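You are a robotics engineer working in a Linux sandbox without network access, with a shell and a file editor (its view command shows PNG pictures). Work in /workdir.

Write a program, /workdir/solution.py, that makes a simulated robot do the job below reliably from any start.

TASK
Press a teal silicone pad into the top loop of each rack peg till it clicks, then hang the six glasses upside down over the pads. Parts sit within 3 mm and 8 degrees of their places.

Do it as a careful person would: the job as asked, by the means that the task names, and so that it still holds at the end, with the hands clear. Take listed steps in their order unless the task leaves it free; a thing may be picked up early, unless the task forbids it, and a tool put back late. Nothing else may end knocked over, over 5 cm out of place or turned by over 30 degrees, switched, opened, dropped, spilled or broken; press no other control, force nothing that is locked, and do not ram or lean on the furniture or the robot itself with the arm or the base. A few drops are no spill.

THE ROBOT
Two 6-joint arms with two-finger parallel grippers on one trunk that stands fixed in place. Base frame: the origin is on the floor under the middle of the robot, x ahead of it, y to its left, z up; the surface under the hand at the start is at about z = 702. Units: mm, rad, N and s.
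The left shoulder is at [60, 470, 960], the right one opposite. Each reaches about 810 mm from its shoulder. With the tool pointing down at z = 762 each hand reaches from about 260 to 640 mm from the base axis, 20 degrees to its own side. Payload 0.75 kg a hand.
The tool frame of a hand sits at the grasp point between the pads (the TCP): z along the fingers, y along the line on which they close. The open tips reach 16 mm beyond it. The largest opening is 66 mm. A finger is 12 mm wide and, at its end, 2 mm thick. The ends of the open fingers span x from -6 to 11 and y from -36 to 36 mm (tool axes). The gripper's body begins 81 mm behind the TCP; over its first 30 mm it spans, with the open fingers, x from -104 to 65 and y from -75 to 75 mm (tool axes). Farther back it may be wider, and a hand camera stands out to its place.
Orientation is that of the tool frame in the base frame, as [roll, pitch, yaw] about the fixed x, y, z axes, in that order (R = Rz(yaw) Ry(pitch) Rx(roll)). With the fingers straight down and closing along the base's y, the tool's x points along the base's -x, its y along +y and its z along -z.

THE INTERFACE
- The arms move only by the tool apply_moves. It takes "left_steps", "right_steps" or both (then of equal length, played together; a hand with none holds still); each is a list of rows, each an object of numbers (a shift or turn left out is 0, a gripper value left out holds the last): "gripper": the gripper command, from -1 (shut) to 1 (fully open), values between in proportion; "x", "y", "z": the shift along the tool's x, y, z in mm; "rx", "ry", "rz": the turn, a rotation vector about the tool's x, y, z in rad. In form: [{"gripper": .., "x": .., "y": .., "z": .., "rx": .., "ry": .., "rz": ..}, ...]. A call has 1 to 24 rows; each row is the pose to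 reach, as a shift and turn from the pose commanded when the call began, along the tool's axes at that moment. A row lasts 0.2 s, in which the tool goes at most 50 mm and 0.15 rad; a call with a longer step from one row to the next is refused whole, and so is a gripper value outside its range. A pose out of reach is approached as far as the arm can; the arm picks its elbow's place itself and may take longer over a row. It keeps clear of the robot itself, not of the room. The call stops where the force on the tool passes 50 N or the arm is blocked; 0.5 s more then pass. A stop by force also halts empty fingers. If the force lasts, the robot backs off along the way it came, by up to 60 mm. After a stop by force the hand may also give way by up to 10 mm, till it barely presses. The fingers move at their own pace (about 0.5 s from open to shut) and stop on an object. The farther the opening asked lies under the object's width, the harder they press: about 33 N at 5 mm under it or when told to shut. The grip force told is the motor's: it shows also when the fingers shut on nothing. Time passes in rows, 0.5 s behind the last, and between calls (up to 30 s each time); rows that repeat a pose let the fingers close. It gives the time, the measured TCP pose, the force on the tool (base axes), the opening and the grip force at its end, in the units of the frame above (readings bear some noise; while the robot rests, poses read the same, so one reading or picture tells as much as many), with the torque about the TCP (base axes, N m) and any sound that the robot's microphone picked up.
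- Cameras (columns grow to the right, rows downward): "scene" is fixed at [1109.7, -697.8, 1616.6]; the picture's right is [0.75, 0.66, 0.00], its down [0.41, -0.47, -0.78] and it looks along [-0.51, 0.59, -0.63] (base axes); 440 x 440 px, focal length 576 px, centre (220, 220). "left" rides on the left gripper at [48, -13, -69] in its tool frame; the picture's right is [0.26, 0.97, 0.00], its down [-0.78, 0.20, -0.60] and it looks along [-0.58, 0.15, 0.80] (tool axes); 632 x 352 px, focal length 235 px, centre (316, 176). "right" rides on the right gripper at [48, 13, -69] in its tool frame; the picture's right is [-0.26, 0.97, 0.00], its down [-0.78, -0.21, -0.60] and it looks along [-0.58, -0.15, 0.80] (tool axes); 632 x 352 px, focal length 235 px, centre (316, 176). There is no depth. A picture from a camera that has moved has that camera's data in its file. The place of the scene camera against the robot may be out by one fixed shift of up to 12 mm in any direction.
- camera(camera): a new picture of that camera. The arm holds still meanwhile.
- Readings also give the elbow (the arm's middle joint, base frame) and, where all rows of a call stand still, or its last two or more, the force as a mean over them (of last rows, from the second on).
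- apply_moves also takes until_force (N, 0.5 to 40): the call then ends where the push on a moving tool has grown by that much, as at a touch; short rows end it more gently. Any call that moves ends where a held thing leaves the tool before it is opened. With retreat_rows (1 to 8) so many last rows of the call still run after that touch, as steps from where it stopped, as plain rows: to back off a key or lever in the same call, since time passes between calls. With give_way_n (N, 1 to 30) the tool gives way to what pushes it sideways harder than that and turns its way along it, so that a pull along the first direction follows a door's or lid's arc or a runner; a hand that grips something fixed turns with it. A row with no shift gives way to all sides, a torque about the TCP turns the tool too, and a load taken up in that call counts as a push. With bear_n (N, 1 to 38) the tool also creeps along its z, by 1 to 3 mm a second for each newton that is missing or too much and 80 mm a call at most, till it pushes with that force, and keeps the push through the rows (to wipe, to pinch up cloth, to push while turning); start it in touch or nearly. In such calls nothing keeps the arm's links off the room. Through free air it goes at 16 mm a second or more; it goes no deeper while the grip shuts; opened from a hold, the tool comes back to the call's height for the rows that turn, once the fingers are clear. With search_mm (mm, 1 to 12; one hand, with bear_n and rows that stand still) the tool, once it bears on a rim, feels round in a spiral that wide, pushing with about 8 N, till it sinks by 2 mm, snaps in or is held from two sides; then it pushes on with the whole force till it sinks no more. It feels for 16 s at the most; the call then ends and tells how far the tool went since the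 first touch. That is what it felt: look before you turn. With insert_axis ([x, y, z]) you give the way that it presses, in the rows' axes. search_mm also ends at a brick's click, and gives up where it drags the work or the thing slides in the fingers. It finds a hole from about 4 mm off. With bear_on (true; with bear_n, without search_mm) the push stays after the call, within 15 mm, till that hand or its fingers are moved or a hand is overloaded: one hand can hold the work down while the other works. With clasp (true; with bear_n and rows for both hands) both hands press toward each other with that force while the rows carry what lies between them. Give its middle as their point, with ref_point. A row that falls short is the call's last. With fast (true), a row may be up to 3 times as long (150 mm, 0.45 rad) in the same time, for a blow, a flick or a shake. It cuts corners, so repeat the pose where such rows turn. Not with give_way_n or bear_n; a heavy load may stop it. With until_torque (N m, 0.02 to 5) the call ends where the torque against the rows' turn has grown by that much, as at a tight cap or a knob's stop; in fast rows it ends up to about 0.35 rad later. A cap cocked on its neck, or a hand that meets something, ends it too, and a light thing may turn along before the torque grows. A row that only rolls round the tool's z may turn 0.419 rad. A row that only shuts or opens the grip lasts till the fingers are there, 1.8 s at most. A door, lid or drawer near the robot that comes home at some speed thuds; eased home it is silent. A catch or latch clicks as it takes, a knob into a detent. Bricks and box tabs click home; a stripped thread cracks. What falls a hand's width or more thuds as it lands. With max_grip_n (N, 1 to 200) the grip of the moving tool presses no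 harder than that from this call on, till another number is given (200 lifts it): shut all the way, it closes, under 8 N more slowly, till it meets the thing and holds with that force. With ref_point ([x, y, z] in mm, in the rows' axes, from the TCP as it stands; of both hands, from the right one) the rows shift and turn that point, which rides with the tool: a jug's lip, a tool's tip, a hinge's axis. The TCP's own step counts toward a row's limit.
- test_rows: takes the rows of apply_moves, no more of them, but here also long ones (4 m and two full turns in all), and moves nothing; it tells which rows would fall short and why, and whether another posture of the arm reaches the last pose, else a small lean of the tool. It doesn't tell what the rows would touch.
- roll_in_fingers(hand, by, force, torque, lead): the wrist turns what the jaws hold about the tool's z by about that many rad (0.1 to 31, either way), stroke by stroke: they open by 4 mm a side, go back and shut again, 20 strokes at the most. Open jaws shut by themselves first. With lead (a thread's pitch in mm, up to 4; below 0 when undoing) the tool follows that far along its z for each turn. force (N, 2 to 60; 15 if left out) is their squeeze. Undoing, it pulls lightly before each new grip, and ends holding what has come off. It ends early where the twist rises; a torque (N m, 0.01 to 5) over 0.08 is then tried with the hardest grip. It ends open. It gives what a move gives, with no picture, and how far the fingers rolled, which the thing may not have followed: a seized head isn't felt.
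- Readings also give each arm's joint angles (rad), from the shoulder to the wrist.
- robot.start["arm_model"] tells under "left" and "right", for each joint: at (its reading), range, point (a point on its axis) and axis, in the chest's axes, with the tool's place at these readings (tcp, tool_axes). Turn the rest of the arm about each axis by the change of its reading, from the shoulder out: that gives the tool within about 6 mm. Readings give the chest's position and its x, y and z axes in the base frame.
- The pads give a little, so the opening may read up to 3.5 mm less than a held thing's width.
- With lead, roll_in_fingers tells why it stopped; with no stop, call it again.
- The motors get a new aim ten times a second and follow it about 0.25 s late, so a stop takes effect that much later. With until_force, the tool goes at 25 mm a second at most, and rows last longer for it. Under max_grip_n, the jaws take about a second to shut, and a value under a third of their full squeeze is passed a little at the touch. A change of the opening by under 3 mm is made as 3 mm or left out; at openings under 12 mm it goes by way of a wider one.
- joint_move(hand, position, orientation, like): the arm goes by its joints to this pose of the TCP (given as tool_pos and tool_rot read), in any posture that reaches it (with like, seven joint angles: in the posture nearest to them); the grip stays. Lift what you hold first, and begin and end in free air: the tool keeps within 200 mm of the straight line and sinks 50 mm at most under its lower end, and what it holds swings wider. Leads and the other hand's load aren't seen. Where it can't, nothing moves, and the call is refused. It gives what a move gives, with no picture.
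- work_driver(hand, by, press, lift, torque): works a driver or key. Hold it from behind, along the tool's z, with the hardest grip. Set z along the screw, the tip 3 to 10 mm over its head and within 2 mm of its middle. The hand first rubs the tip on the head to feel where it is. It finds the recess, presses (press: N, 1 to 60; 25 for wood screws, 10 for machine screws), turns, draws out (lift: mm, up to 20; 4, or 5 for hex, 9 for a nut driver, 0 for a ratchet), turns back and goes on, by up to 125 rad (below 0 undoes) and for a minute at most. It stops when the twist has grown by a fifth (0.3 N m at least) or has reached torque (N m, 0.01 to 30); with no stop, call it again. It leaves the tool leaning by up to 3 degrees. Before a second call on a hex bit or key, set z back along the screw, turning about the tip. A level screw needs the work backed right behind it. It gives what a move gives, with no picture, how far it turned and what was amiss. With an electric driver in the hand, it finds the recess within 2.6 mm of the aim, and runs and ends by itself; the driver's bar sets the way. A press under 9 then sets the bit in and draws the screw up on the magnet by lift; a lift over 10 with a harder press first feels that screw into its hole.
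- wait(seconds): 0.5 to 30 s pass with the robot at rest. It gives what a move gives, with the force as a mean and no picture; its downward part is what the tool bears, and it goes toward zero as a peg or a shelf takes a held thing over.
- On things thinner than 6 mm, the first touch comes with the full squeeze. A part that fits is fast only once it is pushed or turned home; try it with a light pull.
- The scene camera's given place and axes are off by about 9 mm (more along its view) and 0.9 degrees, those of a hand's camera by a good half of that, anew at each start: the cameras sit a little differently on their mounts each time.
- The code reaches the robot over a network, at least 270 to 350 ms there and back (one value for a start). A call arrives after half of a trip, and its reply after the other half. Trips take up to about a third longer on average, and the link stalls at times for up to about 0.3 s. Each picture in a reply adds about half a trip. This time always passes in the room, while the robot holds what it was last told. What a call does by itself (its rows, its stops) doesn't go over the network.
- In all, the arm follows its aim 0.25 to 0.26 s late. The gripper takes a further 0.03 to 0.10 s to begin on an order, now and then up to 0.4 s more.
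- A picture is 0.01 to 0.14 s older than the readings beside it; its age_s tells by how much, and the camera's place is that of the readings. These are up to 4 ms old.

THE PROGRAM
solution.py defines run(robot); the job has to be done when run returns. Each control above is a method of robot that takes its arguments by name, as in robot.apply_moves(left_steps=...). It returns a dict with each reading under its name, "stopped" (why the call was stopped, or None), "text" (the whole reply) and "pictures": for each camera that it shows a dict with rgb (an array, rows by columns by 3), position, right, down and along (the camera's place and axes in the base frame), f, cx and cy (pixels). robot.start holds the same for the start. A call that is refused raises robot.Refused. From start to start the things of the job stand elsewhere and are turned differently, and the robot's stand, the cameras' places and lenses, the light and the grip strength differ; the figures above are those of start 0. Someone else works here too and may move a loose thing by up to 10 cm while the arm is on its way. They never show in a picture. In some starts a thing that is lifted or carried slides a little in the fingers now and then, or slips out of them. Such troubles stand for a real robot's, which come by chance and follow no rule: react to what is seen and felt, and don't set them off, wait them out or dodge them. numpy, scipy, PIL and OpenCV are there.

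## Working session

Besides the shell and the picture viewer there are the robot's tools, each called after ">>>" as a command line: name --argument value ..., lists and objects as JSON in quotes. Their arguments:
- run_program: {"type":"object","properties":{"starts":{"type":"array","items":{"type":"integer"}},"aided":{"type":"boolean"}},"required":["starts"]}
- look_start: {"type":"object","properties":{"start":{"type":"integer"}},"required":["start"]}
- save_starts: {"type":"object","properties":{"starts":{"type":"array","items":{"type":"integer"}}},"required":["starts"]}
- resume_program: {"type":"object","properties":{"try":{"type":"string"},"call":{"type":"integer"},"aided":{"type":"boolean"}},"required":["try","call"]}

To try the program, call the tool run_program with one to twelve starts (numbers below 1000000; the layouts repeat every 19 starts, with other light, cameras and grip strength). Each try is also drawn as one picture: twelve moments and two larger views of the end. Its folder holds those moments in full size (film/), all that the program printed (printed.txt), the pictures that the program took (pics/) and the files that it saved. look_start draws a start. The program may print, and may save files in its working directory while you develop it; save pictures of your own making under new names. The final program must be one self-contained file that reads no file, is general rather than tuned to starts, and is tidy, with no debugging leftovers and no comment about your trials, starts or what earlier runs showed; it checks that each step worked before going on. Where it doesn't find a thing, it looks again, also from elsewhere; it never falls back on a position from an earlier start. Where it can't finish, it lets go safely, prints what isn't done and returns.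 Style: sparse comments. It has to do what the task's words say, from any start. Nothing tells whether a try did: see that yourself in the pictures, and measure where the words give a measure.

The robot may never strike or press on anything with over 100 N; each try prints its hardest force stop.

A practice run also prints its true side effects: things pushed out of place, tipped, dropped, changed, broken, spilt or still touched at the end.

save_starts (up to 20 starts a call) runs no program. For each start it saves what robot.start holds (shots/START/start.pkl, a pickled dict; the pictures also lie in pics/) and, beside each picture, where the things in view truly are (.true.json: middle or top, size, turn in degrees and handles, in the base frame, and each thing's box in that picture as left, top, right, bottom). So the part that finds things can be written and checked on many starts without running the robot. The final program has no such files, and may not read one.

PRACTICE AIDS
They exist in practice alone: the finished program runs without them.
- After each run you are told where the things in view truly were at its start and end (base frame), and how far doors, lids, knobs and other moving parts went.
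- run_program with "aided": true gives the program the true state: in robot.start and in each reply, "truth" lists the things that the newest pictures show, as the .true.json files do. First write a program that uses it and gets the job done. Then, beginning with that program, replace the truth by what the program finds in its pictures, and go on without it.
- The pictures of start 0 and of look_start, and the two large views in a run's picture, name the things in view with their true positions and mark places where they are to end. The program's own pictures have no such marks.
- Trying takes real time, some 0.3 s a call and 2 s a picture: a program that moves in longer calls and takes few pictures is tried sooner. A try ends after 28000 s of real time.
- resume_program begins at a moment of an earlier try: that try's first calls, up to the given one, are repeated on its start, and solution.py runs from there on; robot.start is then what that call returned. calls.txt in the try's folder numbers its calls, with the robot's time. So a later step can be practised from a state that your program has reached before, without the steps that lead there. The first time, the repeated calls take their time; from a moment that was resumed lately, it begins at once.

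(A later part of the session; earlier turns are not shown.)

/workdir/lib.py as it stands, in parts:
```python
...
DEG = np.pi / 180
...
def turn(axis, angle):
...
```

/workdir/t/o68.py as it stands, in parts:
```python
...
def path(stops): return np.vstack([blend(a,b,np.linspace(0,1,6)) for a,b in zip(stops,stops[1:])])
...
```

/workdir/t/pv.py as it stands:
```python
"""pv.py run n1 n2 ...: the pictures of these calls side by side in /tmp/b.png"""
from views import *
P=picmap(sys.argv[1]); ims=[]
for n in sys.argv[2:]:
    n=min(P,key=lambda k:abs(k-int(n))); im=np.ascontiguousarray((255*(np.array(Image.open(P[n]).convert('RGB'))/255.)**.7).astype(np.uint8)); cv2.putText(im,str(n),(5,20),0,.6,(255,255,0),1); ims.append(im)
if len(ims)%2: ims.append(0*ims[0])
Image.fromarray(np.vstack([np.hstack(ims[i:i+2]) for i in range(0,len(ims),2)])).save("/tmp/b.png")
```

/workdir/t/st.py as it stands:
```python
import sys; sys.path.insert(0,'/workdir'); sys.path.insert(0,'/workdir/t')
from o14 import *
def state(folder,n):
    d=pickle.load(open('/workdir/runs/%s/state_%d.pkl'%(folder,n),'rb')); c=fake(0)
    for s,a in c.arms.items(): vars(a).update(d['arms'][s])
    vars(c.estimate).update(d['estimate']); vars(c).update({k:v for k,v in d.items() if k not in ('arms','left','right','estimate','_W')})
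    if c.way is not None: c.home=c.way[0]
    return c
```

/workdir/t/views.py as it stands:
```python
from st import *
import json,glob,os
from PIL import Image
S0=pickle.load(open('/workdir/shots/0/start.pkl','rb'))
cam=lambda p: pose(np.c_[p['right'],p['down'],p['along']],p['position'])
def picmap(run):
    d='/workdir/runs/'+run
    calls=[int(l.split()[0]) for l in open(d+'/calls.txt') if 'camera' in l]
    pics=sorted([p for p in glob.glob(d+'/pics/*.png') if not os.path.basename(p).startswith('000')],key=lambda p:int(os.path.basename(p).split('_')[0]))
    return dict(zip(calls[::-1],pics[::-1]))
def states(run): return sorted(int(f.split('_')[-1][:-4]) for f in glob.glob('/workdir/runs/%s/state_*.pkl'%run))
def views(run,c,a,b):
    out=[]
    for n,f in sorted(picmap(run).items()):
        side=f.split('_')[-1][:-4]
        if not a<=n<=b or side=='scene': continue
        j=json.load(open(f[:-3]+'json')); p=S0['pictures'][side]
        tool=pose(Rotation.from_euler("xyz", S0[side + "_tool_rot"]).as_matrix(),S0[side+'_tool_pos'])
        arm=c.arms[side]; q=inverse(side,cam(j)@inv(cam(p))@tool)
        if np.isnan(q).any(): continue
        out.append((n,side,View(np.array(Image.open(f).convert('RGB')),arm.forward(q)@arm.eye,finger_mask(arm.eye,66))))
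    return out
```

>>> run_program --starts '[127,131,139,137,138,140,141,142]' --aided true

```text
start 127: the program ran to its end; ended at 2336 s after 1028 calls; force stops 0; side effects: none; picture: runs/136_start127/film.png
truly, at the start (base frame, mm): embossed glass middle [332.0, 488.0, 757.0], turned -32.0 degrees; embossed glass middle [673.0, 448.0, 757.0], turned -94.0 degrees; embossed glass middle [351.0, 362.0, 757.0], turned -69.0 degrees; embossed glass middle [348.0, 231.0, 757.0], turned -150.0 degrees; embossed glass middle [572.0, 375.0, 757.0], turned 95.0 degrees; embossed glass middle [683.0, 254.0, 757.0], turned -83.0 degrees; silicone pad middle [514.0, -230.0, 714.0], turned 104.0 degrees; silicone pad middle [573.0, -60.0, 714.0], turned -149.0 degrees; silicone pad middle [375.0, -251.0, 714.0], turned 134.0 degrees; silicone pad middle [396.0, 32.0, 714.0], turned 84.0 degrees; silicone pad middle [432.0, -67.0, 714.0], turned 12.0 degrees; silicone pad middle [516.0, -118.0, 714.0], turned 171.0 degrees; glass rack middle [536.0, 110.0, 818.0], turned -79.0 degrees; folded paper middle [574.0, -187.0, 711.0], its own corners [[564.0, -125.0, 719.0], [577.0, -251.0, 706.0], [584.0, -250.0, 706.0], [570.0, -124.0, 719.0]], 100% lying open; drip tray middle [536.0, 110.0, 713.0], turned -79.0 degrees; tea box flap middle [571.0, -287.0, 777.0], turned to 143.0 degrees (shut 0.0, open 160.0)
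truly, at the end (base frame, mm): embossed glass middle [596.0, 7.0, 838.0], turned 59.0 degrees; embossed glass middle [480.0, 111.0, 838.0], turned -58.0 degrees; embossed glass middle [471.0, 20.0, 838.0], turned -139.0 degrees; embossed glass middle [605.0, 99.0, 838.0], turned 121.0 degrees; embossed glass middle [613.0, 192.0, 838.0], turned -81.0 degrees; embossed glass middle [488.0, 204.0, 838.0], turned -76.0 degrees; tea box flap middle [564.0, -282.0, 759.0], turned to 143.0 degrees (shut 0.0, open 160.0); crisp box middle [536.0, -438.0, 729.0], turned -99.0 degrees
truly, parts that move: tea box flap turns from 0 (shut) to 160 (open) degrees: 143 at the start, 143 to 143 on the way, 143 at the end; bottle flip cap turns from 0 (shut) to 150 (open) degrees: 131 at the start, 131 to 131 on the way, 131 at the end; left table drawer slides from 0 (shut) to 440 (open) mm: 38.2 at the start, 38.2 to 38.2 on the way, 38.2 at the end

start 131: the program ran to its end; ended at 2210 s after 991 calls; force stops 0; side effects: none; picture: runs/136_start131/film.png
truly, at the start (base frame, mm): embossed glass middle [369.0, 39.0, 763.0], turned 106.0 degrees; embossed glass middle [344.0, 448.0, 763.0], turned 0.0 degrees; embossed glass middle [403.0, 315.0, 763.0], turned 163.0 degrees; embossed glass middle [509.0, 199.0, 763.0], turned 33.0 degrees; embossed glass middle [706.0, 352.0, 763.0], turned 50.0 degrees; embossed glass middle [718.0, 194.0, 763.0], turned 98.0 degrees; silicone pad middle [380.0, -131.0, 720.0], turned 99.0 degrees; silicone pad middle [488.0, -195.0, 720.0], turned 101.0 degrees; silicone pad middle [352.0, -373.0, 720.0], turned 4.0 degrees; silicone pad middle [601.0, -157.0, 720.0], turned -21.0 degrees; silicone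 pad middle [533.0, -327.0, 720.0], turned -28.0 degrees; silicone pad middle [495.0, -270.0, 720.0], turned -51.0 degrees; glass rack middle [554.0, 20.0, 824.0], turned -75.0 degrees; drip tray middle [554.0, 20.0, 720.0], turned -75.0 degrees; folded paper middle [612.0, -274.0, 718.0], its own corners [[598.0, -213.0, 725.0], [619.0, -337.0, 713.0], [626.0, -336.0, 713.0], [604.0, -212.0, 725.0]], 100% lying open
truly, at the end (base frame, mm): embossed glass middle [620.0, 13.0, 843.0], turned -152.0 degrees; embossed glass middle [621.0, -77.0, 843.0], turned -177.0 degrees; embossed glass middle [497.0, -77.0, 843.0], turned 160.0 degrees; embossed glass middle [496.0, 13.0, 843.0], turned 134.0 degrees; embossed glass middle [619.0, 105.0, 843.0], turned -12.0 degrees; embossed glass middle [496.0, 103.0, 843.0], turned 0.0 degrees
truly, parts that move: tea box flap turns from 0 (shut) to 160 (open) degrees: 130.6 at the start, 130.6 to 130.6 on the way, 130.6 at the end; bottle flip cap turns from 0 (shut) to 150 (open) degrees: 140.8 at the start, 140.8 to 140.8 on the way, 140.8 at the end

start 139: the program ran to its end; ended at 2136 s after 944 calls; force stops 0; side effects: none; picture: runs/136_start139/film.png
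truly, at the start (base frame, mm): embossed glass middle [402.0, 429.0, 760.0], turned -114.0 degrees; embossed glass middle [506.0, 563.0, 760.0], turned -70.0 degrees; embossed glass middle [433.0, 274.0, 760.0], turned 77.0 degrees; embossed glass middle [570.0, 280.0, 760.0], turned 38.0 degrees; embossed glass middle [592.0, 422.0, 760.0], turned 63.0 degrees; embossed glass middle [763.0, 236.0, 760.0], turned 87.0 degrees; silicone pad middle [488.0, -210.0, 716.0], turned -108.0 degrees; silicone pad middle [448.0, 93.0, 716.0], turned 14.0 degrees; silicone pad middle [393.0, -197.0, 716.0], turned 87.0 degrees; silicone pad middle [583.0, -144.0, 716.0], turned 146.0 degrees; silicone pad middle [457.0, -8.0, 716.0], turned 178.0 degrees; silicone pad middle [553.0, -226.0, 716.0], turned -79.0 degrees; glass rack middle [609.0, 81.0, 823.0], turned -80.0 degrees; folded paper middle [635.0, -215.0, 714.0], its own corners [[627.0, -153.0, 721.0], [637.0, -279.0, 709.0], [645.0, -278.0, 709.0], [633.0, -152.0, 721.0]], 100% lying open; drip tray middle [609.0, 81.0, 716.0], turned -80.0 degrees; tea box flap middle [652.0, -366.0, 785.0], turned to 144.7 degrees (shut 0.0, open 160.0)
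truly, at the end (base frame, mm): embossed glass middle [658.0, -27.0, 843.0], turned 88.0 degrees; embossed glass middle [531.0, -14.0, 843.0], turned 83.0 degrees; embossed glass middle [540.0, 78.0, 843.0], turned -7.0 degrees; embossed glass middle [677.0, 160.0, 843.0], turned -59.0 degrees; embossed glass middle [668.0, 66.0, 843.0], turned 109.0 degrees; embossed glass middle [549.0, 173.0, 843.0], turned -44.0 degrees; tea box flap middle [652.0, -366.0, 785.0], turned to 144.7 degrees (shut 0.0, open 160.0); crisp box middle [592.0, -468.0, 730.0], turned -101.0 degrees
truly, parts that move: tea box flap turns from 0 (shut) to 160 (open) degrees: 144.7 at the start, 144.7 to 144.7 on the way, 144.7 at the end; left table drawer slides from 0 (shut) to 440 (open) mm: 78.6 at the start, 78.6 to 78.6 on the way, 78.6 at the end; bottle flip cap turns from 0 (shut) to 150 (open) degrees: 142.9 at the start, 142.9 to 142.9 on the way, 142.9 at the end

start 137: the program ran to its end; ended at 2205 s after 1015 calls; force stops 0; side effects: none; picture: runs/136_start137/film.png
truly, at the start (base frame, mm): embossed glass middle [339.0, 394.0, 750.0], turned -60.0 degrees; embossed glass middle [605.0, 467.0, 750.0], turned 13.0 degrees; embossed glass middle [403.0, 272.0, 750.0], turned 17.0 degrees; embossed glass middle [528.0, 153.0, 750.0], turned 37.0 degrees; embossed glass middle [530.0, 330.0, 750.0], turned 91.0 degrees; embossed glass middle [618.0, 228.0, 750.0], turned 114.0 degrees; silicone pad middle [541.0, -408.0, 706.0], turned 120.0 degrees; silicone pad middle [449.0, -84.0, 706.0], turned -94.0 degrees; silicone pad middle [425.0, -298.0, 706.0], turned -165.0 degrees; silicone pad middle [454.0, -168.0, 706.0], turned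 59.0 degrees; silicone pad middle [658.0, -192.0, 706.0], turned -17.0 degrees; silicone pad middle [582.0, -270.0, 706.0], turned -53.0 degrees; glass rack middle [594.0, -22.0, 812.0], turned -74.0 degrees
truly, at the end (base frame, mm): embossed glass middle [665.0, -123.0, 833.0], turned 67.0 degrees; embossed glass middle [538.0, -25.0, 833.0], turned -21.0 degrees; embossed glass middle [537.0, -120.0, 833.0], turned 150.0 degrees; embossed glass middle [669.0, 66.0, 833.0], turned -115.0 degrees; embossed glass middle [667.0, -29.0, 833.0], turned -97.0 degrees; embossed glass middle [540.0, 69.0, 833.0], turned -52.0 degrees
truly, parts that move: tea box flap turns from 0 (shut) to 160 (open) degrees: 136.7 at the start, 136.7 to 136.7 on the way, 136.7 at the end; bottle flip cap turns from 0 (shut) to 150 (open) degrees: 138.2 at the start, 138.2 to 138.2 on the way, 138.2 at the end

start 138: the program ran to its end; ended at 1978 s after 860 calls; force stops 0; side effects: none; picture: runs/136_start138/film.png
truly, at the start (base frame, mm): embossed glass middle [338.0, 382.0, 760.0], turned -51.0 degrees; embossed glass middle [445.0, 406.0, 760.0], turned -40.0 degrees; embossed glass middle [374.0, 209.0, 760.0], turned -25.0 degrees; embossed glass middle [564.0, 245.0, 760.0], turned 26.0 degrees; embossed glass middle [613.0, 392.0, 760.0], turned 177.0 degrees; embossed glass middle [683.0, 274.0, 760.0], turned -176.0 degrees; silicone pad middle [438.0, -33.0, 716.0], turned 43.0 degrees; silicone pad middle [620.0, -156.0, 716.0], turned 8.0 degrees; silicone pad middle [318.0, -181.0, 716.0], turned -61.0 degrees; silicone pad middle [529.0, -166.0, 716.0], turned 99.0 degrees; silicone pad middle [589.0, -231.0, 716.0],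 turned 113.0 degrees; silicone pad middle [531.0, -259.0, 716.0], turned 123.0 degrees; glass rack middle [573.0, 38.0, 823.0], turned -74.0 degrees; drip tray middle [573.0, 38.0, 716.0], turned -74.0 degrees; folded paper middle [636.0, -255.0, 714.0], its own corners [[621.0, -194.0, 721.0], [644.0, -318.0, 709.0], [651.0, -317.0, 709.0], [627.0, -193.0, 721.0]], 100% lying open
truly, at the end (base frame, mm): embossed glass middle [650.0, -68.0, 843.0], turned 46.0 degrees; embossed glass middle [520.0, -65.0, 843.0], turned -136.0 degrees; embossed glass middle [650.0, 27.0, 843.0], turned 0.0 degrees; embossed glass middle [522.0, 27.0, 843.0], turned 150.0 degrees; embossed glass middle [651.0, 123.0, 843.0], turned -161.0 degrees; embossed glass middle [522.0, 122.0, 843.0], turned 122.0 degrees
truly, parts that move: bottle flip cap turns from 0 (shut) to 150 (open) degrees: 133.4 at the start, 133.4 to 133.4 on the way, 133.4 at the end; left table drawer slides from 0 (shut) to 440 (open) mm: 0 at the start, 0 to 0 on the way, 0 at the end; tea box flap turns from 0 (shut) to 160 (open) degrees: 110.3 at the start, 110.3 to 110.3 on the way, 110.3 at the end

start 140: the program ran to its end; ended at 2196 s after 1041 calls; force stops 0; side effects: none; picture: runs/136_start140/film.png
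truly, at the start (base frame, mm): embossed glass middle [473.0, 445.0, 747.0], turned 47.0 degrees; embossed glass middle [676.0, 390.0, 747.0], turned -178.0 degrees; embossed glass middle [382.0, 210.0, 747.0], turned 95.0 degrees; embossed glass middle [612.0, 133.0, 747.0], turned 13.0 degrees; embossed glass middle [651.0, 253.0, 747.0], turned 76.0 degrees; embossed glass middle [533.0, 237.0, 747.0], turned 7.0 degrees; silicone pad middle [542.0, -317.0, 703.0], turned 0.0 degrees; silicone pad middle [436.0, -158.0, 703.0], turned 127.0 degrees; silicone pad middle [285.0, -167.0, 703.0], turned -75.0 degrees; silicone pad middle [459.0, -297.0, 703.0], turned -115.0 degrees; silicone pad middle [443.0, -237.0, 703.0], turned -88.0 degrees; silicone pad middle [550.0, -384.0, 703.0], turned -99.0 degrees; glass rack middle [578.0, -60.0, 810.0], turned -83.0 degrees; folded paper middle [591.0, -360.0, 701.0], its own corners [[587.0, -297.0, 708.0], [589.0, -423.0, 695.0], [596.0, -423.0, 695.0], [592.0, -297.0, 708.0]], 100% lying open; drip tray middle [578.0, -60.0, 703.0], turned -83.0 degrees; folded paper middle [679.0, -283.0, 701.0], its own corners [[621.0, -342.0, 695.0], [714.0, -287.0, 695.0], [678.0, -249.0, 695.0], [618.0, -338.0, 695.0]], 100% lying open
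truly, at the end (base frame, mm): embossed glass middle [473.0, 445.0, 747.0], turned 47.0 degrees; embossed glass middle [676.0, 390.0, 747.0], turned -178.0 degrees; embossed glass middle [382.0, 210.0, 747.0], turned 95.0 degrees; embossed glass middle [612.0, 133.0, 747.0], turned 13.0 degrees; embossed glass middle [651.0, 253.0, 747.0], turned 76.0 degrees; embossed glass middle [533.0, 237.0, 747.0], turned 7.0 degrees; silicone pad middle [633.0, -133.0, 715.0], turned 47.0 degrees; silicone pad middle [637.0, -77.0, 865.0], turned 144.0 degrees; silicone pad middle [509.0, -71.0, 865.0], turned -18.0 degrees; silicone pad middle [632.0, -170.0, 865.0], turned -22.0 degrees; silicone pad middle [514.0, 24.0, 865.0], turned -29.0 degrees; silicone pad middle [642.0, 18.0, 865.0], turned -10.0 degrees
truly, parts that move: tea box flap turns from 0 (shut) to 160 (open) degrees: 119.5 at the start, 119.5 to 119.5 on the way, 119.5 at the end
Broke off a step: a pad lies where no hand can get at it
Broke off a step: a pad lies where no hand can get at it
Broke off a step: a pad lies where no hand can get at it
Not done: 1 pads aren't in
Not done: 6 glasses aren't hung

start 141: the program ran to its end; ended at 1816 s after 831 calls; force stops 0; side effects: none; picture: runs/136_start141/film.png
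truly, at the start (base frame, mm): embossed glass middle [556.0, 451.0, 760.0], turned -65.0 degrees; embossed glass middle [459.0, 261.0, 760.0], turned 118.0 degrees; embossed glass middle [428.0, 99.0, 760.0], turned 76.0 degrees; embossed glass middle [547.0, 104.0, 760.0], turned 19.0 degrees; embossed glass middle [719.0, 215.0, 760.0], turned -128.0 degrees; embossed glass middle [579.0, 281.0, 760.0], turned 80.0 degrees; silicone pad middle [470.0, -442.0, 716.0], turned 95.0 degrees; silicone pad middle [509.0, -303.0, 716.0], turned -15.0 degrees; silicone pad middle [220.0, -248.0, 716.0], turned -40.0 degrees; silicone pad middle [390.0, -19.0, 716.0], turned -170.0 degrees; silicone pad middle [388.0, -291.0, 716.0], turned 103.0 degrees; silicone pad middle [457.0, -390.0, 716.0], turned -6.0 degrees; glass rack middle [550.0, -115.0, 823.0], turned -89.0 degrees; drip tray middle [550.0, -115.0, 716.0], turned -89.0 degrees
truly, at the end (base frame, mm): embossed glass middle [484.0, -195.0, 843.0], turned 48.0 degrees; embossed glass middle [609.0, -221.0, 843.0], turned 26.0 degrees; embossed glass middle [629.0, -130.0, 843.0], turned -121.0 degrees; embossed glass middle [647.0, -38.0, 843.0], turned 34.0 degrees; embossed glass middle [523.0, -11.0, 843.0], turned 165.0 degrees; embossed glass middle [502.0, -104.0, 843.0], turned -124.0 degrees; folded paper middle [534.0, -415.0, 714.0], its own corners [[536.0, -352.0, 721.0], [525.0, -477.0, 709.0], [533.0, -478.0, 709.0], [541.0, -352.0, 721.0]], 100% lying open
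truly, parts that move: tea box flap turns from 0 (shut) to 160 (open) degrees: 122 at the start, 122 to 122 on the way, 122 at the end; bottle flip cap turns from 0 (shut) to 150 (open) degrees: 135.4 at the start, 135.4 to 135.4 on the way, 135.4 at the end

start 142: the program ran to its end; ended at 1817 s after 825 calls; force stops 0; side effects: none; picture: runs/136_start142/film.png
truly, at the start (base frame, mm): embossed glass middle [459.0, 292.0, 764.0], turned -23.0 degrees; embossed glass middle [584.0, 236.0, 764.0], turned -82.0 degrees; embossed glass middle [435.0, 168.0, 764.0], turned -66.0 degrees; embossed glass middle [403.0, -25.0, 764.0], turned -168.0 degrees; embossed glass middle [708.0, 176.0, 764.0], turned 45.0 degrees; embossed glass middle [639.0, 39.0, 764.0], turned 82.0 degrees; silicone pad middle [406.0, -121.0, 720.0], turned 60.0 degrees; silicone pad middle [400.0, -209.0, 720.0], turned -142.0 degrees; silicone pad middle [198.0, -437.0, 720.0], turned -70.0 degrees; silicone pad middle [461.0, -389.0, 720.0], turned -159.0 degrees; silicone pad middle [387.0, -373.0, 720.0], turned 40.0 degrees; silicone pad middle [374.0, -303.0, 720.0], turned -49.0 degrees; glass rack middle [560.0, -154.0, 826.0], turned -97.0 degrees; drip tray middle [560.0, -154.0, 719.0], turned -97.0 degrees; folded paper middle [502.0, -448.0, 717.0], its own corners [[513.0, -386.0, 724.0], [485.0, -509.0, 712.0], [492.0, -511.0, 712.0], [518.0, -387.0, 724.0]], 100% lying open
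truly, at the end (base frame, mm): embossed glass middle [605.0, -267.0, 847.0], turned 164.0 degrees; embossed glass middle [633.0, -178.0, 847.0], turned 79.0 degrees; embossed glass middle [483.0, -228.0, 847.0], turned -159.0 degrees; embossed glass middle [511.0, -138.0, 847.0], turned 21.0 degrees; embossed glass middle [662.0, -87.0, 847.0], turned 156.0 degrees; embossed glass middle [540.0, -48.0, 847.0], turned 160.0 degrees; folded paper middle [502.0, -448.0, 717.0], its own corners [[513.0, -386.0, 724.0], [485.0, -509.0, 712.0], [492.0, -511.0, 712.0], [518.0, -387.0, 724.0]], 100% lying open; folded paper middle [541.0, -504.0, 715.0], its own corners [[566.0, -447.0, 712.0], [510.0, -558.0, 719.0], [517.0, -561.0, 719.0], [571.0, -449.0, 712.0]], 100% lying open; folded paper middle [558.0, -489.0, 719.0], its own corners [[500.0, -469.0, 717.0], [580.0, -517.0, 717.0], [594.0, -483.0, 715.0], [502.0, -464.0, 717.0]], 100% lying open
truly, parts that move: tea box flap turns from 0 (shut) to 160 (open) degrees: 109.4 at the start, 109.4 to 109.4 on the way, 109.4 at the end; left table drawer slides from 0 (shut) to 440 (open) mm: 60.2 at the start, 60.2 to 60.2 on the way, 60.2 at the end; bottle flip cap turns from 0 (shut) to 150 (open) degrees: 128 at the start, 128 to 128 on the way, 128 at the end
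```

```bash
cd /workdir && ./F 136 | grep -v slide: ; ./P 136; grep -h 'FINAL\|gauge' runs/136*/log.txt | sed 's/.*gauge.*size/size/' | cut -c1-150
```

```text
== 136_start127
270 612 FAILED a pad has moved
352 780 FAILED the right arm finds no clear way
621 1383 ! stopped in row 5 (left hand): the held thing left the tool; the commanded pose is now the measured one None
621 1383 FAILED the left arm was stopped in row 5 (left hand): the held thing left the tool; the commanded pose is now the measured one
1025 2334 END [1.98 1.31 0.46 0.96 0.48 0.3 ]
== 136_start131
133 299 FAILED a pad has moved
988 2208 END [0.12 0.68 0.16 0.27 1.14 0.18]
== 136_start137
379 782 FAILED a pad doesn't stay in its loop
1012 2203 END [1.23 0.93 0.39 0.06 1.34 1.26]
== 136_start138
857 1976 END [1.59 0.23 0.54 1.02 0.7 1.52]
== 136_start139
428 928 ! stopped in row 8 (left hand): the held thing left the tool; the commanded pose is now the measured one None
428 928 FAILED the left arm was stopped in row 8 (left hand): the held thing left the tool; the commanded pose is now the measured one
531 1166 FAILED the right hand doesn't get hold of a glass
941 2135 END [1.48 0.44 1.06 0.66 1.33 0.11]
== 136_start140
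130 288 FAILED a pad has moved
335 697 ! None thud
337 700 FAILED a pad doesn't stay in its loop
397 815 FAILED a pad lies where no hand can get at it
452 923 FAILED a pad lies where no hand can get at it
504 1036 FAILED a pad lies where no hand can get at it
536 1101 FAILED a pad lies where no hand can get at it
568 1166 FAILED a pad lies where no hand can get at it
600 1232 FAILED a pad lies where no hand can get at it
632 1298 FAILED a pad lies where no hand can get at it
664 1364 FAILED a pad lies where no hand can get at it
696 1430 FAILED a pad lies where no hand can get at it
765 1582 FAILED a pad lies where no hand can get at it
787 1629 FAILED a pad lies where no hand can get at it
807 1677 FAILED a pad lies where no hand can get at it
829 1723 FAILED a pad lies where no hand can get at it
849 1772 FAILED a pad lies where no hand can get at it
871 1818 FAILED a pad lies where no hand can get at it
891 1867 FAILED a pad lies where no hand can get at it
919 1931 FAILED a pad lies where no hand can get at it
941 1977 FAILED a pad lies where no hand can get at it
961 2026 FAILED a pad lies where no hand can get at it
977 2059 FAILED a pad lies where no hand can get at it
995 2098 FAILED a pad lies where no hand can get at it
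1015 2145 FAILED a pad lies where no hand can get at it
1031 2178 FAILED a pad lies where no hand can get at it
1038 2194 END []
== 136_start141
828 1815 END [0.81 0.66 0.67 0.75 0.82 0.23]
== 136_start142
822 1815 END [1.41 1.62 0.53 0.56 0.2 1.04]
127:  F F p2,1n1 p5,1n2 p1,2,0n2 F p4,- p4,1n0 p0,1n1 p3,2,1n3 p2,1 p5,2,1 p1,1 p4,0 p0,1 p3,1 p2,1 p5,0 p1,1 p4,1 p0,1 p3,1
131:  F p2,0n1 p5,0n2 p1,1n0 p4,0n1 p0,1n1 p3,1n2 p2,5,1 p5,6,1 p1,1 p4,1 p0,2,0 p3,1 p2,1 p5,1 p1,0 p4,1 p0,0 p3,1
137:  F p2,1n1 p5,1n1 p1,1n0 p4,0n0 p0,1n1 p3,1n1 p2,3,2 p5,1 p1,1 p4,0 p0,1 p3,1 p2,1 p5,1 p1,1 p4,0 p0,1 p3,1
138:  p2,0n0 p5,2,2,1n1 p1,0n1 p4,0n1 p0,1n1 p3,0n1 p2,0 p5,2,1 p1,1 p4,0 p0,1 p3,1 p2,1 p5,2 p1,1 p4,1 p0,1 p3,0
139:  p2,1n1 F p5,- p5,1n2 F p1,- p1,1n1 p4,2,1n1 p0,1n1 p3,1n2 p2,1 p5,1 p1,1 p4,1 p0,1 p3,1
140:  F F F F F F F F F F F F F F F F F F F F F F F F F
141:  p2,1n1 p5,0n1 p1,1n1 p4,0n1 p0,1n1 p3,1n0 p2,2,1 p5,1 p1,1 p4,1 p0,1 p3,2 p2,1 p5,1 p1,1 p4,1 p0,1 p3,1
142:  p2,1n1 p5,1n2 p1,1n1 p4,1n1 p0,0n1 p3,1n1 p2,1 p5,2 p1,1 p4,1 p0,0 p3,1
size 98.09
1028 2334 FINAL [[-0.6, -0.8], [0.2, -0.7], [-0.1, -1.6], [-1.1, -0.6], [-0.3, -0.5], [-0.7, -0.4]] max 1.59 tilts 180
size 96.95
991 2208 FINAL [[-0.7, -0.5], [-0.3, -0.1], [0.1, 0.4], [-0.1, -1.6], [-0.7, 0.8], [-0.3, 1.2]] max 1.62 tilts 180
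size 100.0
1015 2203 FINAL [[0.0, -1.3], [0.0, -1.1], [-0.0, -1.8], [-1.5, -1.0], [-1.5, 0.2], [-0.5, -1.5]] max 1.83 tilts 180
size 100.0
860 1976 FINAL [[0.2, 0.8], [-0.1, 0.0], [0.5, -1.7], [-1.3, -1.1], [-0.6, -0.8], [-2.0, 0.4]] max 2.04 tilts 180
size 100.0
944 2135 FINAL [[0.8, -1.9], [1.1, -1.1], [0.2, -1.3], [-0.3, -1.5], [-0.0, -1.6], [0.0, -0.8]] max 2.12 tilts 180
size 100.0
1041 2194 FINAL 0 [{'name': 'glass rack', 'centre': [574.0, -65.0, 810.0], 'size': [262.0, 171.0, 229.0], 'yaw': -93.0, 'tilt': 0, 'foot_top_z': [695.
size 100.0
831 1815 FINAL [[-0.2, -1.8], [1.0, -0.3], [0.0, -0.1], [0.4, -0.7], [-1.1, -0.8], [-0.2, -0.2]] max 1.83 tilts 180
size 100.0
825 1815 FINAL [[-0.3, -1.1], [-0.1, -1.3], [0.4, -1.3], [-0.9, -1.2], [-1.0, -0.5], [-0.1, -1.4]] max 1.53 tilts 180
```

```bash
cd /workdir && ./L 136_start140 | awk '$1>=122 && $1<=130 || $1>=305 && $1<=340' | cut -c1-150 ; echo; ./L 136_start137 | awk '$1>=335 && $1<=392' | cut -c1-150; ./L 136_start127 | awk '$1>=262 && $1<=270 || $1>=345 && $1<=353' | cut -c1-150; ./L 136_start131 | awk '$1>=125 && $1<=133' | cut -c1-150
```

```text
124 276 in the way [1] []
126 280 pad right [436.83 -158.84 714.04] [0.26 0.37 -0.23] 1.0 lean 0.0 
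129 285 between [0. -0. 0.] 0.0
130 288 FAILED a pad has moved
305 643 touch [-0.81 0.36 6.6 ]
306 645 push 5 [-1.74 -0.27 1.92] [4.4 1.9 10.6] 32.6
313 657 touch [1.22 0.72 6.49]
314 659 push 5 [2.19 1.05 6.45] [-0.8 -0.9 17. ] 32.6
319 668 touch [0.94 0.11 6.78]
320 670 push 5 [1.99 0.61 6.45] [-1.3 -1.1 16. ] 32.6
328 682 settle 8 [0.67 -0.11 0.18]
329 684 touch [-1.53 0.33 6.57]
330 686 push 5 [-0.18 1.16 6.44] [0.2 -0.9 16.6] 32.6
331 688 push 12 [-0.16 1.16 6.44] [0.2 -0.2 18.9] 32.6
332 690 push 19 [-1.07 0.57 4.94] [0.1 0.8 23.3] 32.6
333 692 push 26 [-3.35 -0.29 0.69] [0.9 1.6 28.8] 32.6
335 697 ! None thud
337 700 lies False
337 700 FAILED a pad doesn't stay in its loop
339 703 find [26, 144, 145, 29]
339 703 true glass rack [393.0, -169.0, 810.0] est-true [1.54 -0.57 -2.14] tilt 0 yaw -138.0

340 702 settle 8 [-0.25 -0.57 -0.78]
341 704 touch [0.59 -0.55 5.13]
342 706 push 5 [0.95 -0.07 3.06] [5. 4.2 12.8] 32.3
343 708 push 12 [0.63 -0.41 2.86] [-2.1 -4.4 15.9] 32.3
344 710 ! None snap
344 710 push 19 [0.74 -0.45 1.66] [0.1 -0.2 19.2] 32.3
348 718 lies [-0.05 0.55 0.01 -0.25 0.27 3.78]
350 724 pad right [541.41 -410.88 714.69] [0.87 -0.85 -0.12] 0.96 lean 0.0 
353 728 between [0.53 0.13 0.18] 0.96
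354 730 gripped 31.5
356 733 held [0.9 -0.15 -1.23] 1.0 31.5
356 733 press 4 44 180.0 [7.42] 0.81
360 745 held [-0.44 0. 0.62] 0.84 31.5
366 756 touch [0.81 1.25 5.93]
367 758 push 5 [0.87 1.4 2.52] [1.1 2.9 10.9] 32.3
371 766 touch [-0.08 1.26 6.67]
372 768 push 5 [0.05 1.21 6.56] [-0.7 -1.3 10.8] 32.3
373 770 push 12 [0.16 1.24 6.46] [2.2 0.9 19. ] 32.3
374 772 push 19 [-0.9 -0.18 4.38] [-1.8 -3.4 21.7] 32.3
375 775 push 26 [-0.82 -0.3 3.68] [2.3 3.2 31.7] 32.3
379 782 lies [0.13 -1.64 0. 3.03 2.04 3.54]
379 782 FAILED a pad doesn't stay in its loop
381 786 find [21, 105, 105, 30]
381 786 true glass rack [395.0, -166.0, 812.0] est-true [2.56 -0.5 -1.96] tilt 0 yaw -136.0
263 597 lies [-0.02 -0.26 0.03 0.36 0.38 1.1 ]
265 603 pad right [280.07 -413.1 723.22] [0.17 0.04 -0.07] 1.0 lean 15.0 
269 609 between [-0. -0. -0.] 0.0
270 612 FAILED a pad has moved
346 770 pad right [224.83 -347.9 722.96] [-0.8 0.26 0.05] 1.0 lean 30.0 
349 775 between [-0.43 0.26 0.65] 1.0
350 777 gripped 30.2
352 780 held [0.78 -0.12 -0.99] 1.0 30.2
352 780 aside [258. -62. 722.91] lean 29.69
352 780 FAILED the right arm finds no clear way
352 780 aside [258. -62. 722.91] lean 29.69
352 780 detour 0.59
125 284 in the way [0, 1, 3] []
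127 288 pad right [489.35 -268.55 729.88] [1.73 -0.15 0.25] 1.0 lean 0.0 
132 296 between [0. 0. -0.] 0.0
133 299 FAILED a pad has moved
```

```bash
cd /workdir && ./L 136_start140 | awk '$1>=292 && $1<=305' | cut -c1-150;  grep ' sight ' runs/136_start140/log.txt | awk '$1>200 && $1<340'; python t/pv.py 136_start140 126 129 299 337; cat src/e_pad.py; grep -c . /dev/null; for d in runs/13[026]_*; do sed 's/[][]/ /g' $d/log.txt | awk '/ press /{printf " p%s",$4; n=0} / touch /{n++} / push /{last=$4; x=$5;y=$6} / lies /{printf "t%d:%s",n,last} /stay in/{printf "!"} END{print ""}'; done
```

```text
292 622 held [-0.07 0.14 -0.09] 0.94 31.3
299 633 touch [2.42 1.32 6.67]
305 643 touch [-0.81 0.36 6.6 ]
206 454 sight right 124 [0.44 0.18 0.35] [-0.51  1.14  0.3 ] 4.9
236 516 sight right 41 [ 0.15  0.37 -0.35] [-0.96 -0.45 -0.95] 0.81
245 535 sight right 38 [0.06 0.26 0.18] [-0.78 -0.57  0.34] 1.51
258 559 sight right 64 [ 0.15 -0.35  0.6 ] [ 1.96  0.07 -0.59] 1.12
281 602 sight right 86 [ 0.37  0.08 -0.21] [0.71 2.12 0.56] 2.75
292 622 sight right 76 [ 0.26 -0.06  0.02] [ 0.27  0.5  -0.4 ] 1.37
337 700 sight right 85 [ 0.37  0.78 -0.98] [0.96 5.12 2.05] 6.14
# ---- Pads: the origin is the middle of the cap's top, z points away from the plug

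PAD_HEIGHT, SEATED = 16.0, 12.0


def teal(rgb):
    r, g, b = blur(balanced(rgb), 0.7).transpose(2, 0, 1)
    return (np.minimum(g, b + 0.1 * g) - r - np.maximum(b - g, 0)) / (g + 18)


def pad_points(size):
    return size * np.vstack([ring(15.9, -1.2, 48), ring(16.75, -2.2, 48), ring(16.75, -10.8, 48), ring(9.3, -16, 24)])


def spot_pads(view, table, size):
    """Places of teal patches if they lay on the table, and their areas as shares of a whole pad's."""
    rgb, camera, _ = view
    mask = cv2.morphologyEx(np.uint8(teal(rgb) > 0.28), cv2.MORPH_OPEN, np.ones((2, 2), np.uint8), anchor=(0, 0))
    labels, count = ndimage.label(cv2.morphologyEx(mask, cv2.MORPH_CLOSE, np.ones((5, 5), np.uint8)))
    found = []
    for patch in (np.argwhere((labels == k + 1))[:, ::-1] + 1 for k in range(count)):
        spot = on_level(camera, patch.mean(0), table + PAD_HEIGHT * size)
        if len(patch) < 25 or norm(spot - camera[:3, 3]) > 800:
            continue
        for _ in range(3):
            m = cv2.moments(cv2.convexHull(np.float32(project(camera, spot + pad_points(size)))))
            drift = patch.mean(0) - np.array([m["m10"], m["m01"]]) / m["m00"]
            spot = on_level(camera, project(camera, spot) + drift, spot[2])
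        if len(patch) > 0.3 * m["m00"]:
            found.append((spot, len(patch) / m["m00"]))
    return found


def fit_pad(view, guess, spread, size):
    """Fits a pad's outline. Returns its pose and the share of the unhidden outline that fits."""
    rgb, camera, hidden = view
    colour, points, spread = teal(rgb), pad_points(size), np.asarray(spread, float)
    inside = np.float32(np.where(hidden, 0, np.clip((colour - 0.28) * 8, -1, 1)))
    core = np.vstack([ring(r * size, h * size, 16) for r in (8, 15) for h in (-1.5, -8.5)])
    step = search([lambda d, s=s: sample(blur(inside, s), project(camera, place(guess @ twist(d), core))).mean(1)
                   - 0.003 * norm(d / spread) ** 2 for s in (6, 4, 2)], spread, 500)
    redness = np.maximum(balanced(rgb) @ np.float32([1.2, -0.6, -0.6]) + 150, 0)
    for reach, by_hue in ((10, 250), (6, 250), (3, 100), (2, 0)):
        pixels = project(camera, place(guess @ twist(step), points))
        hull = cv2.convexHull(np.float32(pixels), returnPoints=False)[:, 0]
        pixels = pixels[hull]
        normals = unit(unit(np.roll(pixels, -1, 0) - pixels) + unit(pixels - np.roll(pixels, 1, 0)))[:, ::-1] * [1, -1]
        clear = in_view(pixels, 5) & (sample(np.float32(hidden), pixels[None])[0] < 0.5)
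        found, seen = rising_edges(redness + by_hue * np.clip(0.36 - colour, 0, 0.26), pixels, normals, reach)
        use = found & clear

        def misfit(d):
            gaps = ((project(camera, place(guess @ twist(d), points[hull])) - seen) * normals).sum(1)
            return np.r_[gaps[use], d / spread]

        fit = least_squares(misfit, step, loss="soft_l1", f_scale=reach / 4, x_scale=spread, ftol=1e-4)
        step = fit.x
    return guess @ twist(step), (np.abs(fit.fun[:-6]) < 1.2).sum() / max(clear.sum(), 15)


def shows_plug(view, pad, size):
    """Whether rings show in what should be a pad's smooth top."""
    rings = size * np.array([ring(r, -3, 48) for r in np.arange(6, 14.1, 0.5)])
    shades = sample(np.log(grey(view.rgb) + 5), project(inv(pad) @ view.camera, rings)).reshape(-1, 8, 6).mean(2)
    return np.median(np.abs(shades[2:] - shades[:-2]).max(0)) > 0.075
0
 p0t1:26 p1t1:26 p2t1:26 p3t1:39 p4t2:33 p5t1:12
 p0t1:26 p1t1:26 p2t2:19 p3t1:26 p4t2:33 p5t1:12
 p0t2:26 p1t1:26 p2t2:33 p3t1:26 p4t1:19 p5t2:12
 p0t1:26 p1t1:26 p1t4:33 p2t1:19 p2t4:26 p3t1:26 p4t1:26 p5t2:26 p5t1:26
 p0t1:26 p1t1:19 p2t3:26 p3t1:26 p4t1:26 p5t1:19
 p0t1:26 p1t2:26 p2t1:33 p3t1:19 p4t1:26 p5t1:5
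 p0t1:19 p1t1:12 p2t5:12 p3t5:39! p3t2:19 p4t1:12 p5t1:5
 p0t1:19 p1t2:26 p2t2:26 p3t1:19 p4t2:26 p5t2:26! p5t4:26
 p0t1:5 p1t1:12 p2t1:5 p3t1:5 p4t1:12 p5t1:5
 p0t1:5 p1t1:5 p2t3:39 p2t1:5 p3t1:12 p4t1:5 p5t1:5
 p0t1:12 p1t1:5 p2t3:12 p3t2:12 p4t1:12 p5t1:12
 p0t2:5 p1t1:12 p2t2:5 p3t1:5 p4t1:12 p5t1:5
 p0t1:26 p1t1:26 p2t1:19 p3t1:26 p4t1:26 p5t1:19
 p0t1:26 p1t1:26 p2t1:26 p3t1:19 p4t1:12 p5t1:19
 p0t2:26 p1t1:26 p2t1:26 p3t2:26 p4t1:19 p5t1:19
 p0t1:5 p1t1:5 p2t3:39 p2t1:5 p3t1:5 p4t3:5 p5t1:5
t0: p0t1:5 p1t1:5 p2t1:5 p3t2:5 p4t1:5 p5t1:5
 p0t1:12 p1t1:5 p2t1:5 p3t1:5 p4t1:5 p5t1:5
 p0t2:26 p1t1:26 p2t1:26 p3t1:19 p4t3:26 p5t1:12
 p0t5:26 p1t1:26 p1t1:26 p2t1:26 p3t1:26 p4t1:19 p5t1:19
 p0t1:5 p1t1:5 p2t1:5 p3t1:5 p4t1:5 p5t1:5
 p0t3:12 p1t1:26 p2t2:26 p3t1:19 p4t1:19 p5t1:12
 p0t1:19 p1t2:26 p2t5:39 p3t1:19 p4t2:26! p4t2:12 p5t1:12
 p0t1:26 p1t1:33 p2t1:12 p3t1:19 p4t1:19 p5t1:12
 p0t1:26 p1t1:33 p2t1:26 p3t1:26 p4t2:26 p5t1:19
 p0t1:19 p1t3:26 p2t5:26! p2t2:26t2:26 p3t1:26t1:26 p4t1:19t1:19t1:19t1:19t1:19t1:19t1:19t1:19t1:19t1:19t1:19t1:19t1:19t1:19t1:19t1:19t1:19t1:19t1:19t1:19t1:19t1:19
 p0t1:5 p1t1:5 p2t3:5 p3t3:5 p4t1:12 p5t1:5
 p0t1:26 p1t1:26 p2t1:26 p3t2:33 p4t1:26 p5t3:26
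```

View /tmp/b.png

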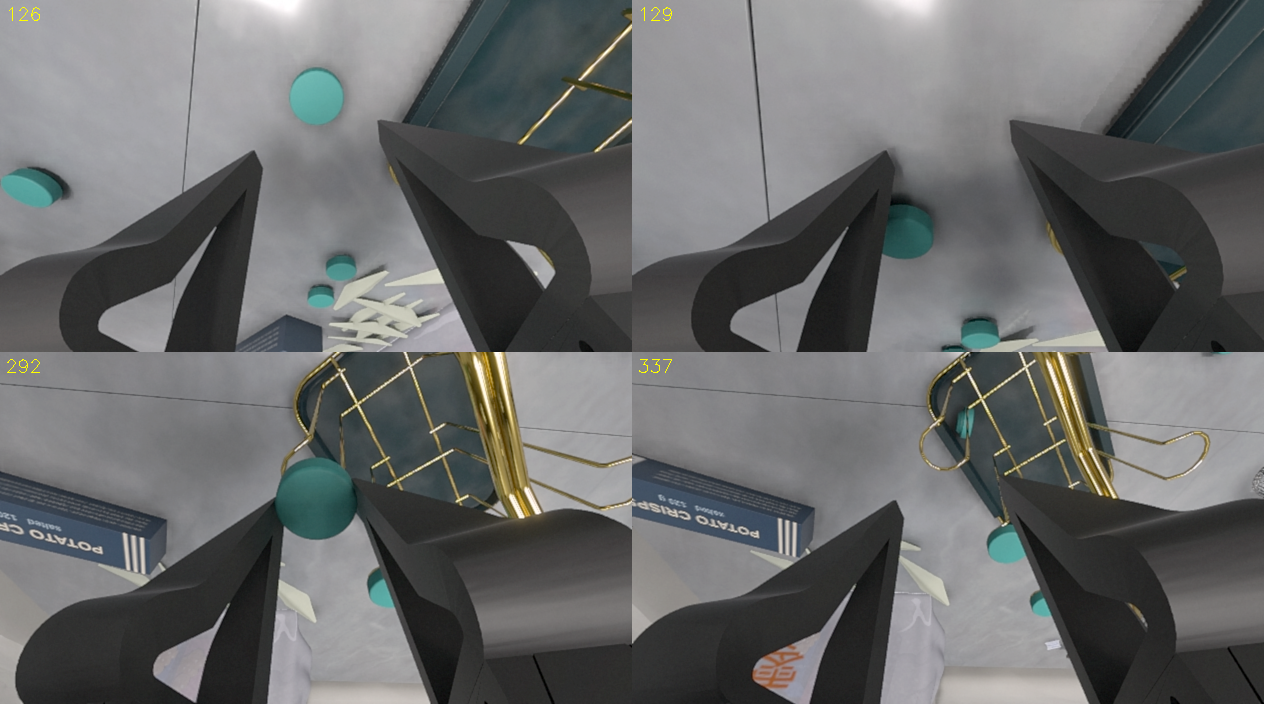

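```bash
cd /workdir/t && cat > o83.py <<'EOF'
from views import *
import re
S=[]
for d in sorted(glob.glob('/workdir/runs/13[026]_*')):
    run=os.path.basename(d); cur=None; yaw=0; held=None
    for l in open(d+'/log.txt'):
        v=[float(x) for x in re.findall(r'-?\d+\.?\d*',l)]; w=l.split()
        if len(w)<3: continue
        if 'slide: off' in l: yaw=v[5]
        if w[2]=='press': cur=dict(run=run,n=int(v[0]),peg=int(v[2]),w=v[3],head=v[4],yaw=yaw,seq=[],snap=False); S.append(cur)
        elif cur is None: continue
        elif w[2]=='held': cur['held']=v[2:5]; cur['nh']=int(v[0])
        elif w[2]=='touch': cur['seq'].append((0,np.array(v[2:5])@turn(2,yaw*DEG)[:3,:3],0))
        elif w[2]=='push': cur['seq'].append((v[2],np.array(v[3:6])@turn(2,yaw*DEG)[:3,:3],v[8]))
        elif 'snap' in l: cur['snap']=True
        elif w[2]=='lies': cur['lies']=v[2:]; cur=None
fmt=lambda s:'%s%.1f,%.1f,%.1f'%('T' if s[0]==0 else '%d:'%s[0],*s[1])
if __name__=='__main__':
  for s in S:
    if s['w']==44 and (not s['snap'] or sum(q[0]==5 for q in s['seq'])>1): print(s['run'][:3],s['run'][-3:],s['peg'],'h%d'%s['head'],s['snap'],' '.join(fmt(q) for q in s['seq'] if q[0]), '' if s['snap'] else s.get('lies'))
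  F=np.array([[s['peg'],*[q for q in s['seq'] if q[0]==5][0][1]] for s in S if s['w']==44 and any(q[0]==5 for q in s['seq'])])
  print(np.histogram(F[:,3],np.arange(0,9)))
EOF
python o83.py
```

```text
130 119 2 h35 True 5:1.0,1.6,6.0 5:1.3,0.4,6.2 12:1.3,0.4,5.8 19:1.1,-0.3,4.8 
130 119 4 h0 True 5:1.7,0.2,2.2 5:-0.4,-0.3,2.5 12:-0.6,-0.4,2.3 19:-1.0,-1.6,2.2 26:-1.4,-1.9,2.0 33:-1.9,-2.9,1.1 
130 120 2 h145 True 5:0.7,1.1,1.4 5:0.1,-0.8,1.8 12:0.2,-0.8,1.5 19:0.1,-0.9,0.9 26:-0.1,-1.1,0.6 33:0.3,-1.0,-0.2 
130 120 5 h160 True 5:0.1,1.7,4.2 5:0.4,-1.2,4.2 12:0.3,-1.3,3.2 
130 121 1 h35 False 5:-0.2,-0.1,2.8 12:-0.2,0.1,2.6 19:-0.2,0.4,2.0 26:-0.2,-0.2,-0.5 [0.03, -0.61, -0.01, 0.44, 0.49, 4.1]
130 121 2 h145 False 5:0.2,-0.3,3.4 12:0.1,0.0,2.9 19:0.3,0.4,0.1 [0.24, 1.1, -0.01, 0.97, 0.7, 3.44]
130 121 5 h-180 False 5:-0.0,0.7,4.7 12:0.2,0.6,4.5 19:0.1,0.8,3.9 26:0.3,0.3,1.8 [0.23, 0.64, 0.01, -0.02, 0.36, 4.12]
130 123 1 h145 True 5:-0.1,2.1,3.1 5:1.3,-0.1,3.3 12:1.3,-0.1,3.1 19:1.3,-0.0,2.9 26:1.6,-0.4,1.7 
130 124 3 h150 False 5:1.1,1.3,3.8 5:0.5,2.7,7.9 5:0.7,2.3,8.1 5:-1.3,-2.3,3.5 5:0.8,-1.0,2.5 12:0.8,-0.9,2.5 19:0.8,-0.9,2.5 26:0.9,-0.9,2.5 33:0.9,-0.9,2.1 39:1.2,-0.8,1.9 [0.04, 11.41, -0.0, 6.07, 1.41, 1.13]
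130 124 3 h150 True 5:-0.2,1.4,2.5 5:0.8,-0.1,3.0 12:1.1,-0.0,2.7 19:0.9,-0.4,1.4 
130 125 2 h145 True 5:1.3,1.0,0.4 5:-0.1,-0.3,0.6 12:0.4,0.2,0.0 19:0.5,0.2,-0.2 26:0.7,-0.1,-1.1 
130 125 5 h145 False 5:0.8,0.0,6.3 12:1.2,-1.0,4.3 19:1.4,-1.0,4.0 26:1.4,-0.7,3.3 [0.08, 11.2, 0.01, 5.99, 1.09, 1.36]
130 125 5 h150 True 5:1.5,-0.1,4.2 5:-0.4,-1.0,4.3 12:-0.1,-1.0,4.1 19:-0.2,-0.9,4.0 26:-0.3,-1.5,2.9 
130 127 2 h35 False 5:0.2,1.4,2.7 5:1.1,-0.7,6.4 12:1.3,-0.7,6.3 19:1.2,-0.7,6.2 26:1.3,-0.8,5.2 33:0.9,-1.0,4.7 39:1.0,-1.1,4.0 [0.11, -1.99, -0.04, 0.25, -0.1, 3.14]
132 128 3 h145 True 5:0.6,2.1,2.8 5:-0.1,0.4,5.0 12:0.1,-1.0,1.7 
132 129 2 h145 True 5:0.5,-1.4,0.8 5:0.9,-0.6,-0.2 
132 132 3 h150 True 5:1.2,1.0,1.7 5:-0.5,-1.3,2.1 12:-0.4,-0.8,2.0 19:-0.2,-0.5,1.9 26:-0.4,-0.8,1.0 
132 133 2 h35 False 5:1.3,0.2,7.6 12:1.3,0.2,7.3 19:0.8,0.2,7.3 26:0.5,0.1,6.6 33:0.4,0.0,6.3 39:0.4,-0.1,5.5 [0.1, 0.19, 0.03, 0.35, -0.14, 3.55]
132 136 4 h180 True 5:1.8,1.0,3.8 5:-1.7,-1.1,4.1 5:0.1,0.2,3.9 12:0.0,-0.1,3.8 19:0.2,-1.1,3.9 26:-1.3,-1.7,3.0 
132 139 0 h30 True 5:0.8,2.5,2.8 5:0.2,1.0,3.0 12:0.2,1.2,2.7 19:-0.1,0.8,2.5 26:-0.1,0.6,1.3 
132 139 1 h30 False 5:-0.0,1.0,2.9 12:-0.1,1.0,2.7 19:-0.2,1.0,2.3 26:-0.7,0.3,0.3 [0.05, 1.67, 0.01, 0.01, 0.47, 3.78]
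136 131 0 h165 True 5:1.5,1.2,6.3 5:-0.2,1.7,6.0 5:1.4,0.1,6.2 12:1.2,0.0,5.3 
136 131 2 h35 True 5:0.4,1.4,2.9 5:0.5,-0.0,3.1 12:0.6,-0.1,3.0 19:0.7,-0.2,2.7 26:0.9,-0.3,1.7 
136 137 1 h145 True 5:-0.6,1.4,2.0 5:0.8,-0.2,2.4 12:0.9,-0.1,2.1 19:1.0,-0.1,1.9 26:1.0,-0.2,0.9 
136 137 4 h180 False 5:-0.4,1.6,2.5 5:-0.8,0.9,6.6 12:-0.8,1.0,6.5 19:-0.5,-0.8,4.4 26:-0.4,-0.8,3.7 [0.13, -1.64, 0.0, 3.03, 2.04, 3.54]
136 137 4 h-180 True 5:0.5,1.4,3.7 5:-0.8,0.7,3.7 12:-0.8,1.0,2.8 
136 139 4 h180 True 5:0.2,1.6,3.1 5:-0.0,-0.4,3.0 12:-0.0,-0.1,2.8 19:-0.1,0.1,2.5 26:-0.1,0.1,1.0 
136 140 1 h165 True 5:-1.4,1.2,2.1 5:0.0,-1.0,2.1 12:0.0,-0.8,2.0 19:-0.0,-0.6,1.8 26:-0.2,-0.7,0.6 
136 140 2 h160 False 5:-1.0,-1.5,1.9 5:0.7,2.3,6.5 5:0.9,1.9,6.5 5:-1.0,0.7,6.4 12:-1.0,0.7,6.4 19:-1.1,-0.4,4.9 26:-2.0,-2.7,0.7 []
136 140 2 h145 True 5:-0.3,2.0,3.1 5:0.5,-0.4,3.0 12:0.5,-0.3,2.9 19:0.4,-0.2,2.8 26:-0.0,-0.5,1.7 
136 141 3 h35 True 5:-0.6,-2.5,0.6 5:-1.1,-1.2,-0.4 
136 142 5 h160 True 5:-0.5,1.9,4.5 5:0.7,0.1,4.2 12:0.8,-0.1,4.0 19:0.8,0.1,3.8 26:1.1,-0.1,3.0 
(array([10, 26, 51, 52, 19,  3,  4,  2]), array([0, 1, 2, 3, 4, 5, 6, 7, 8]))
```

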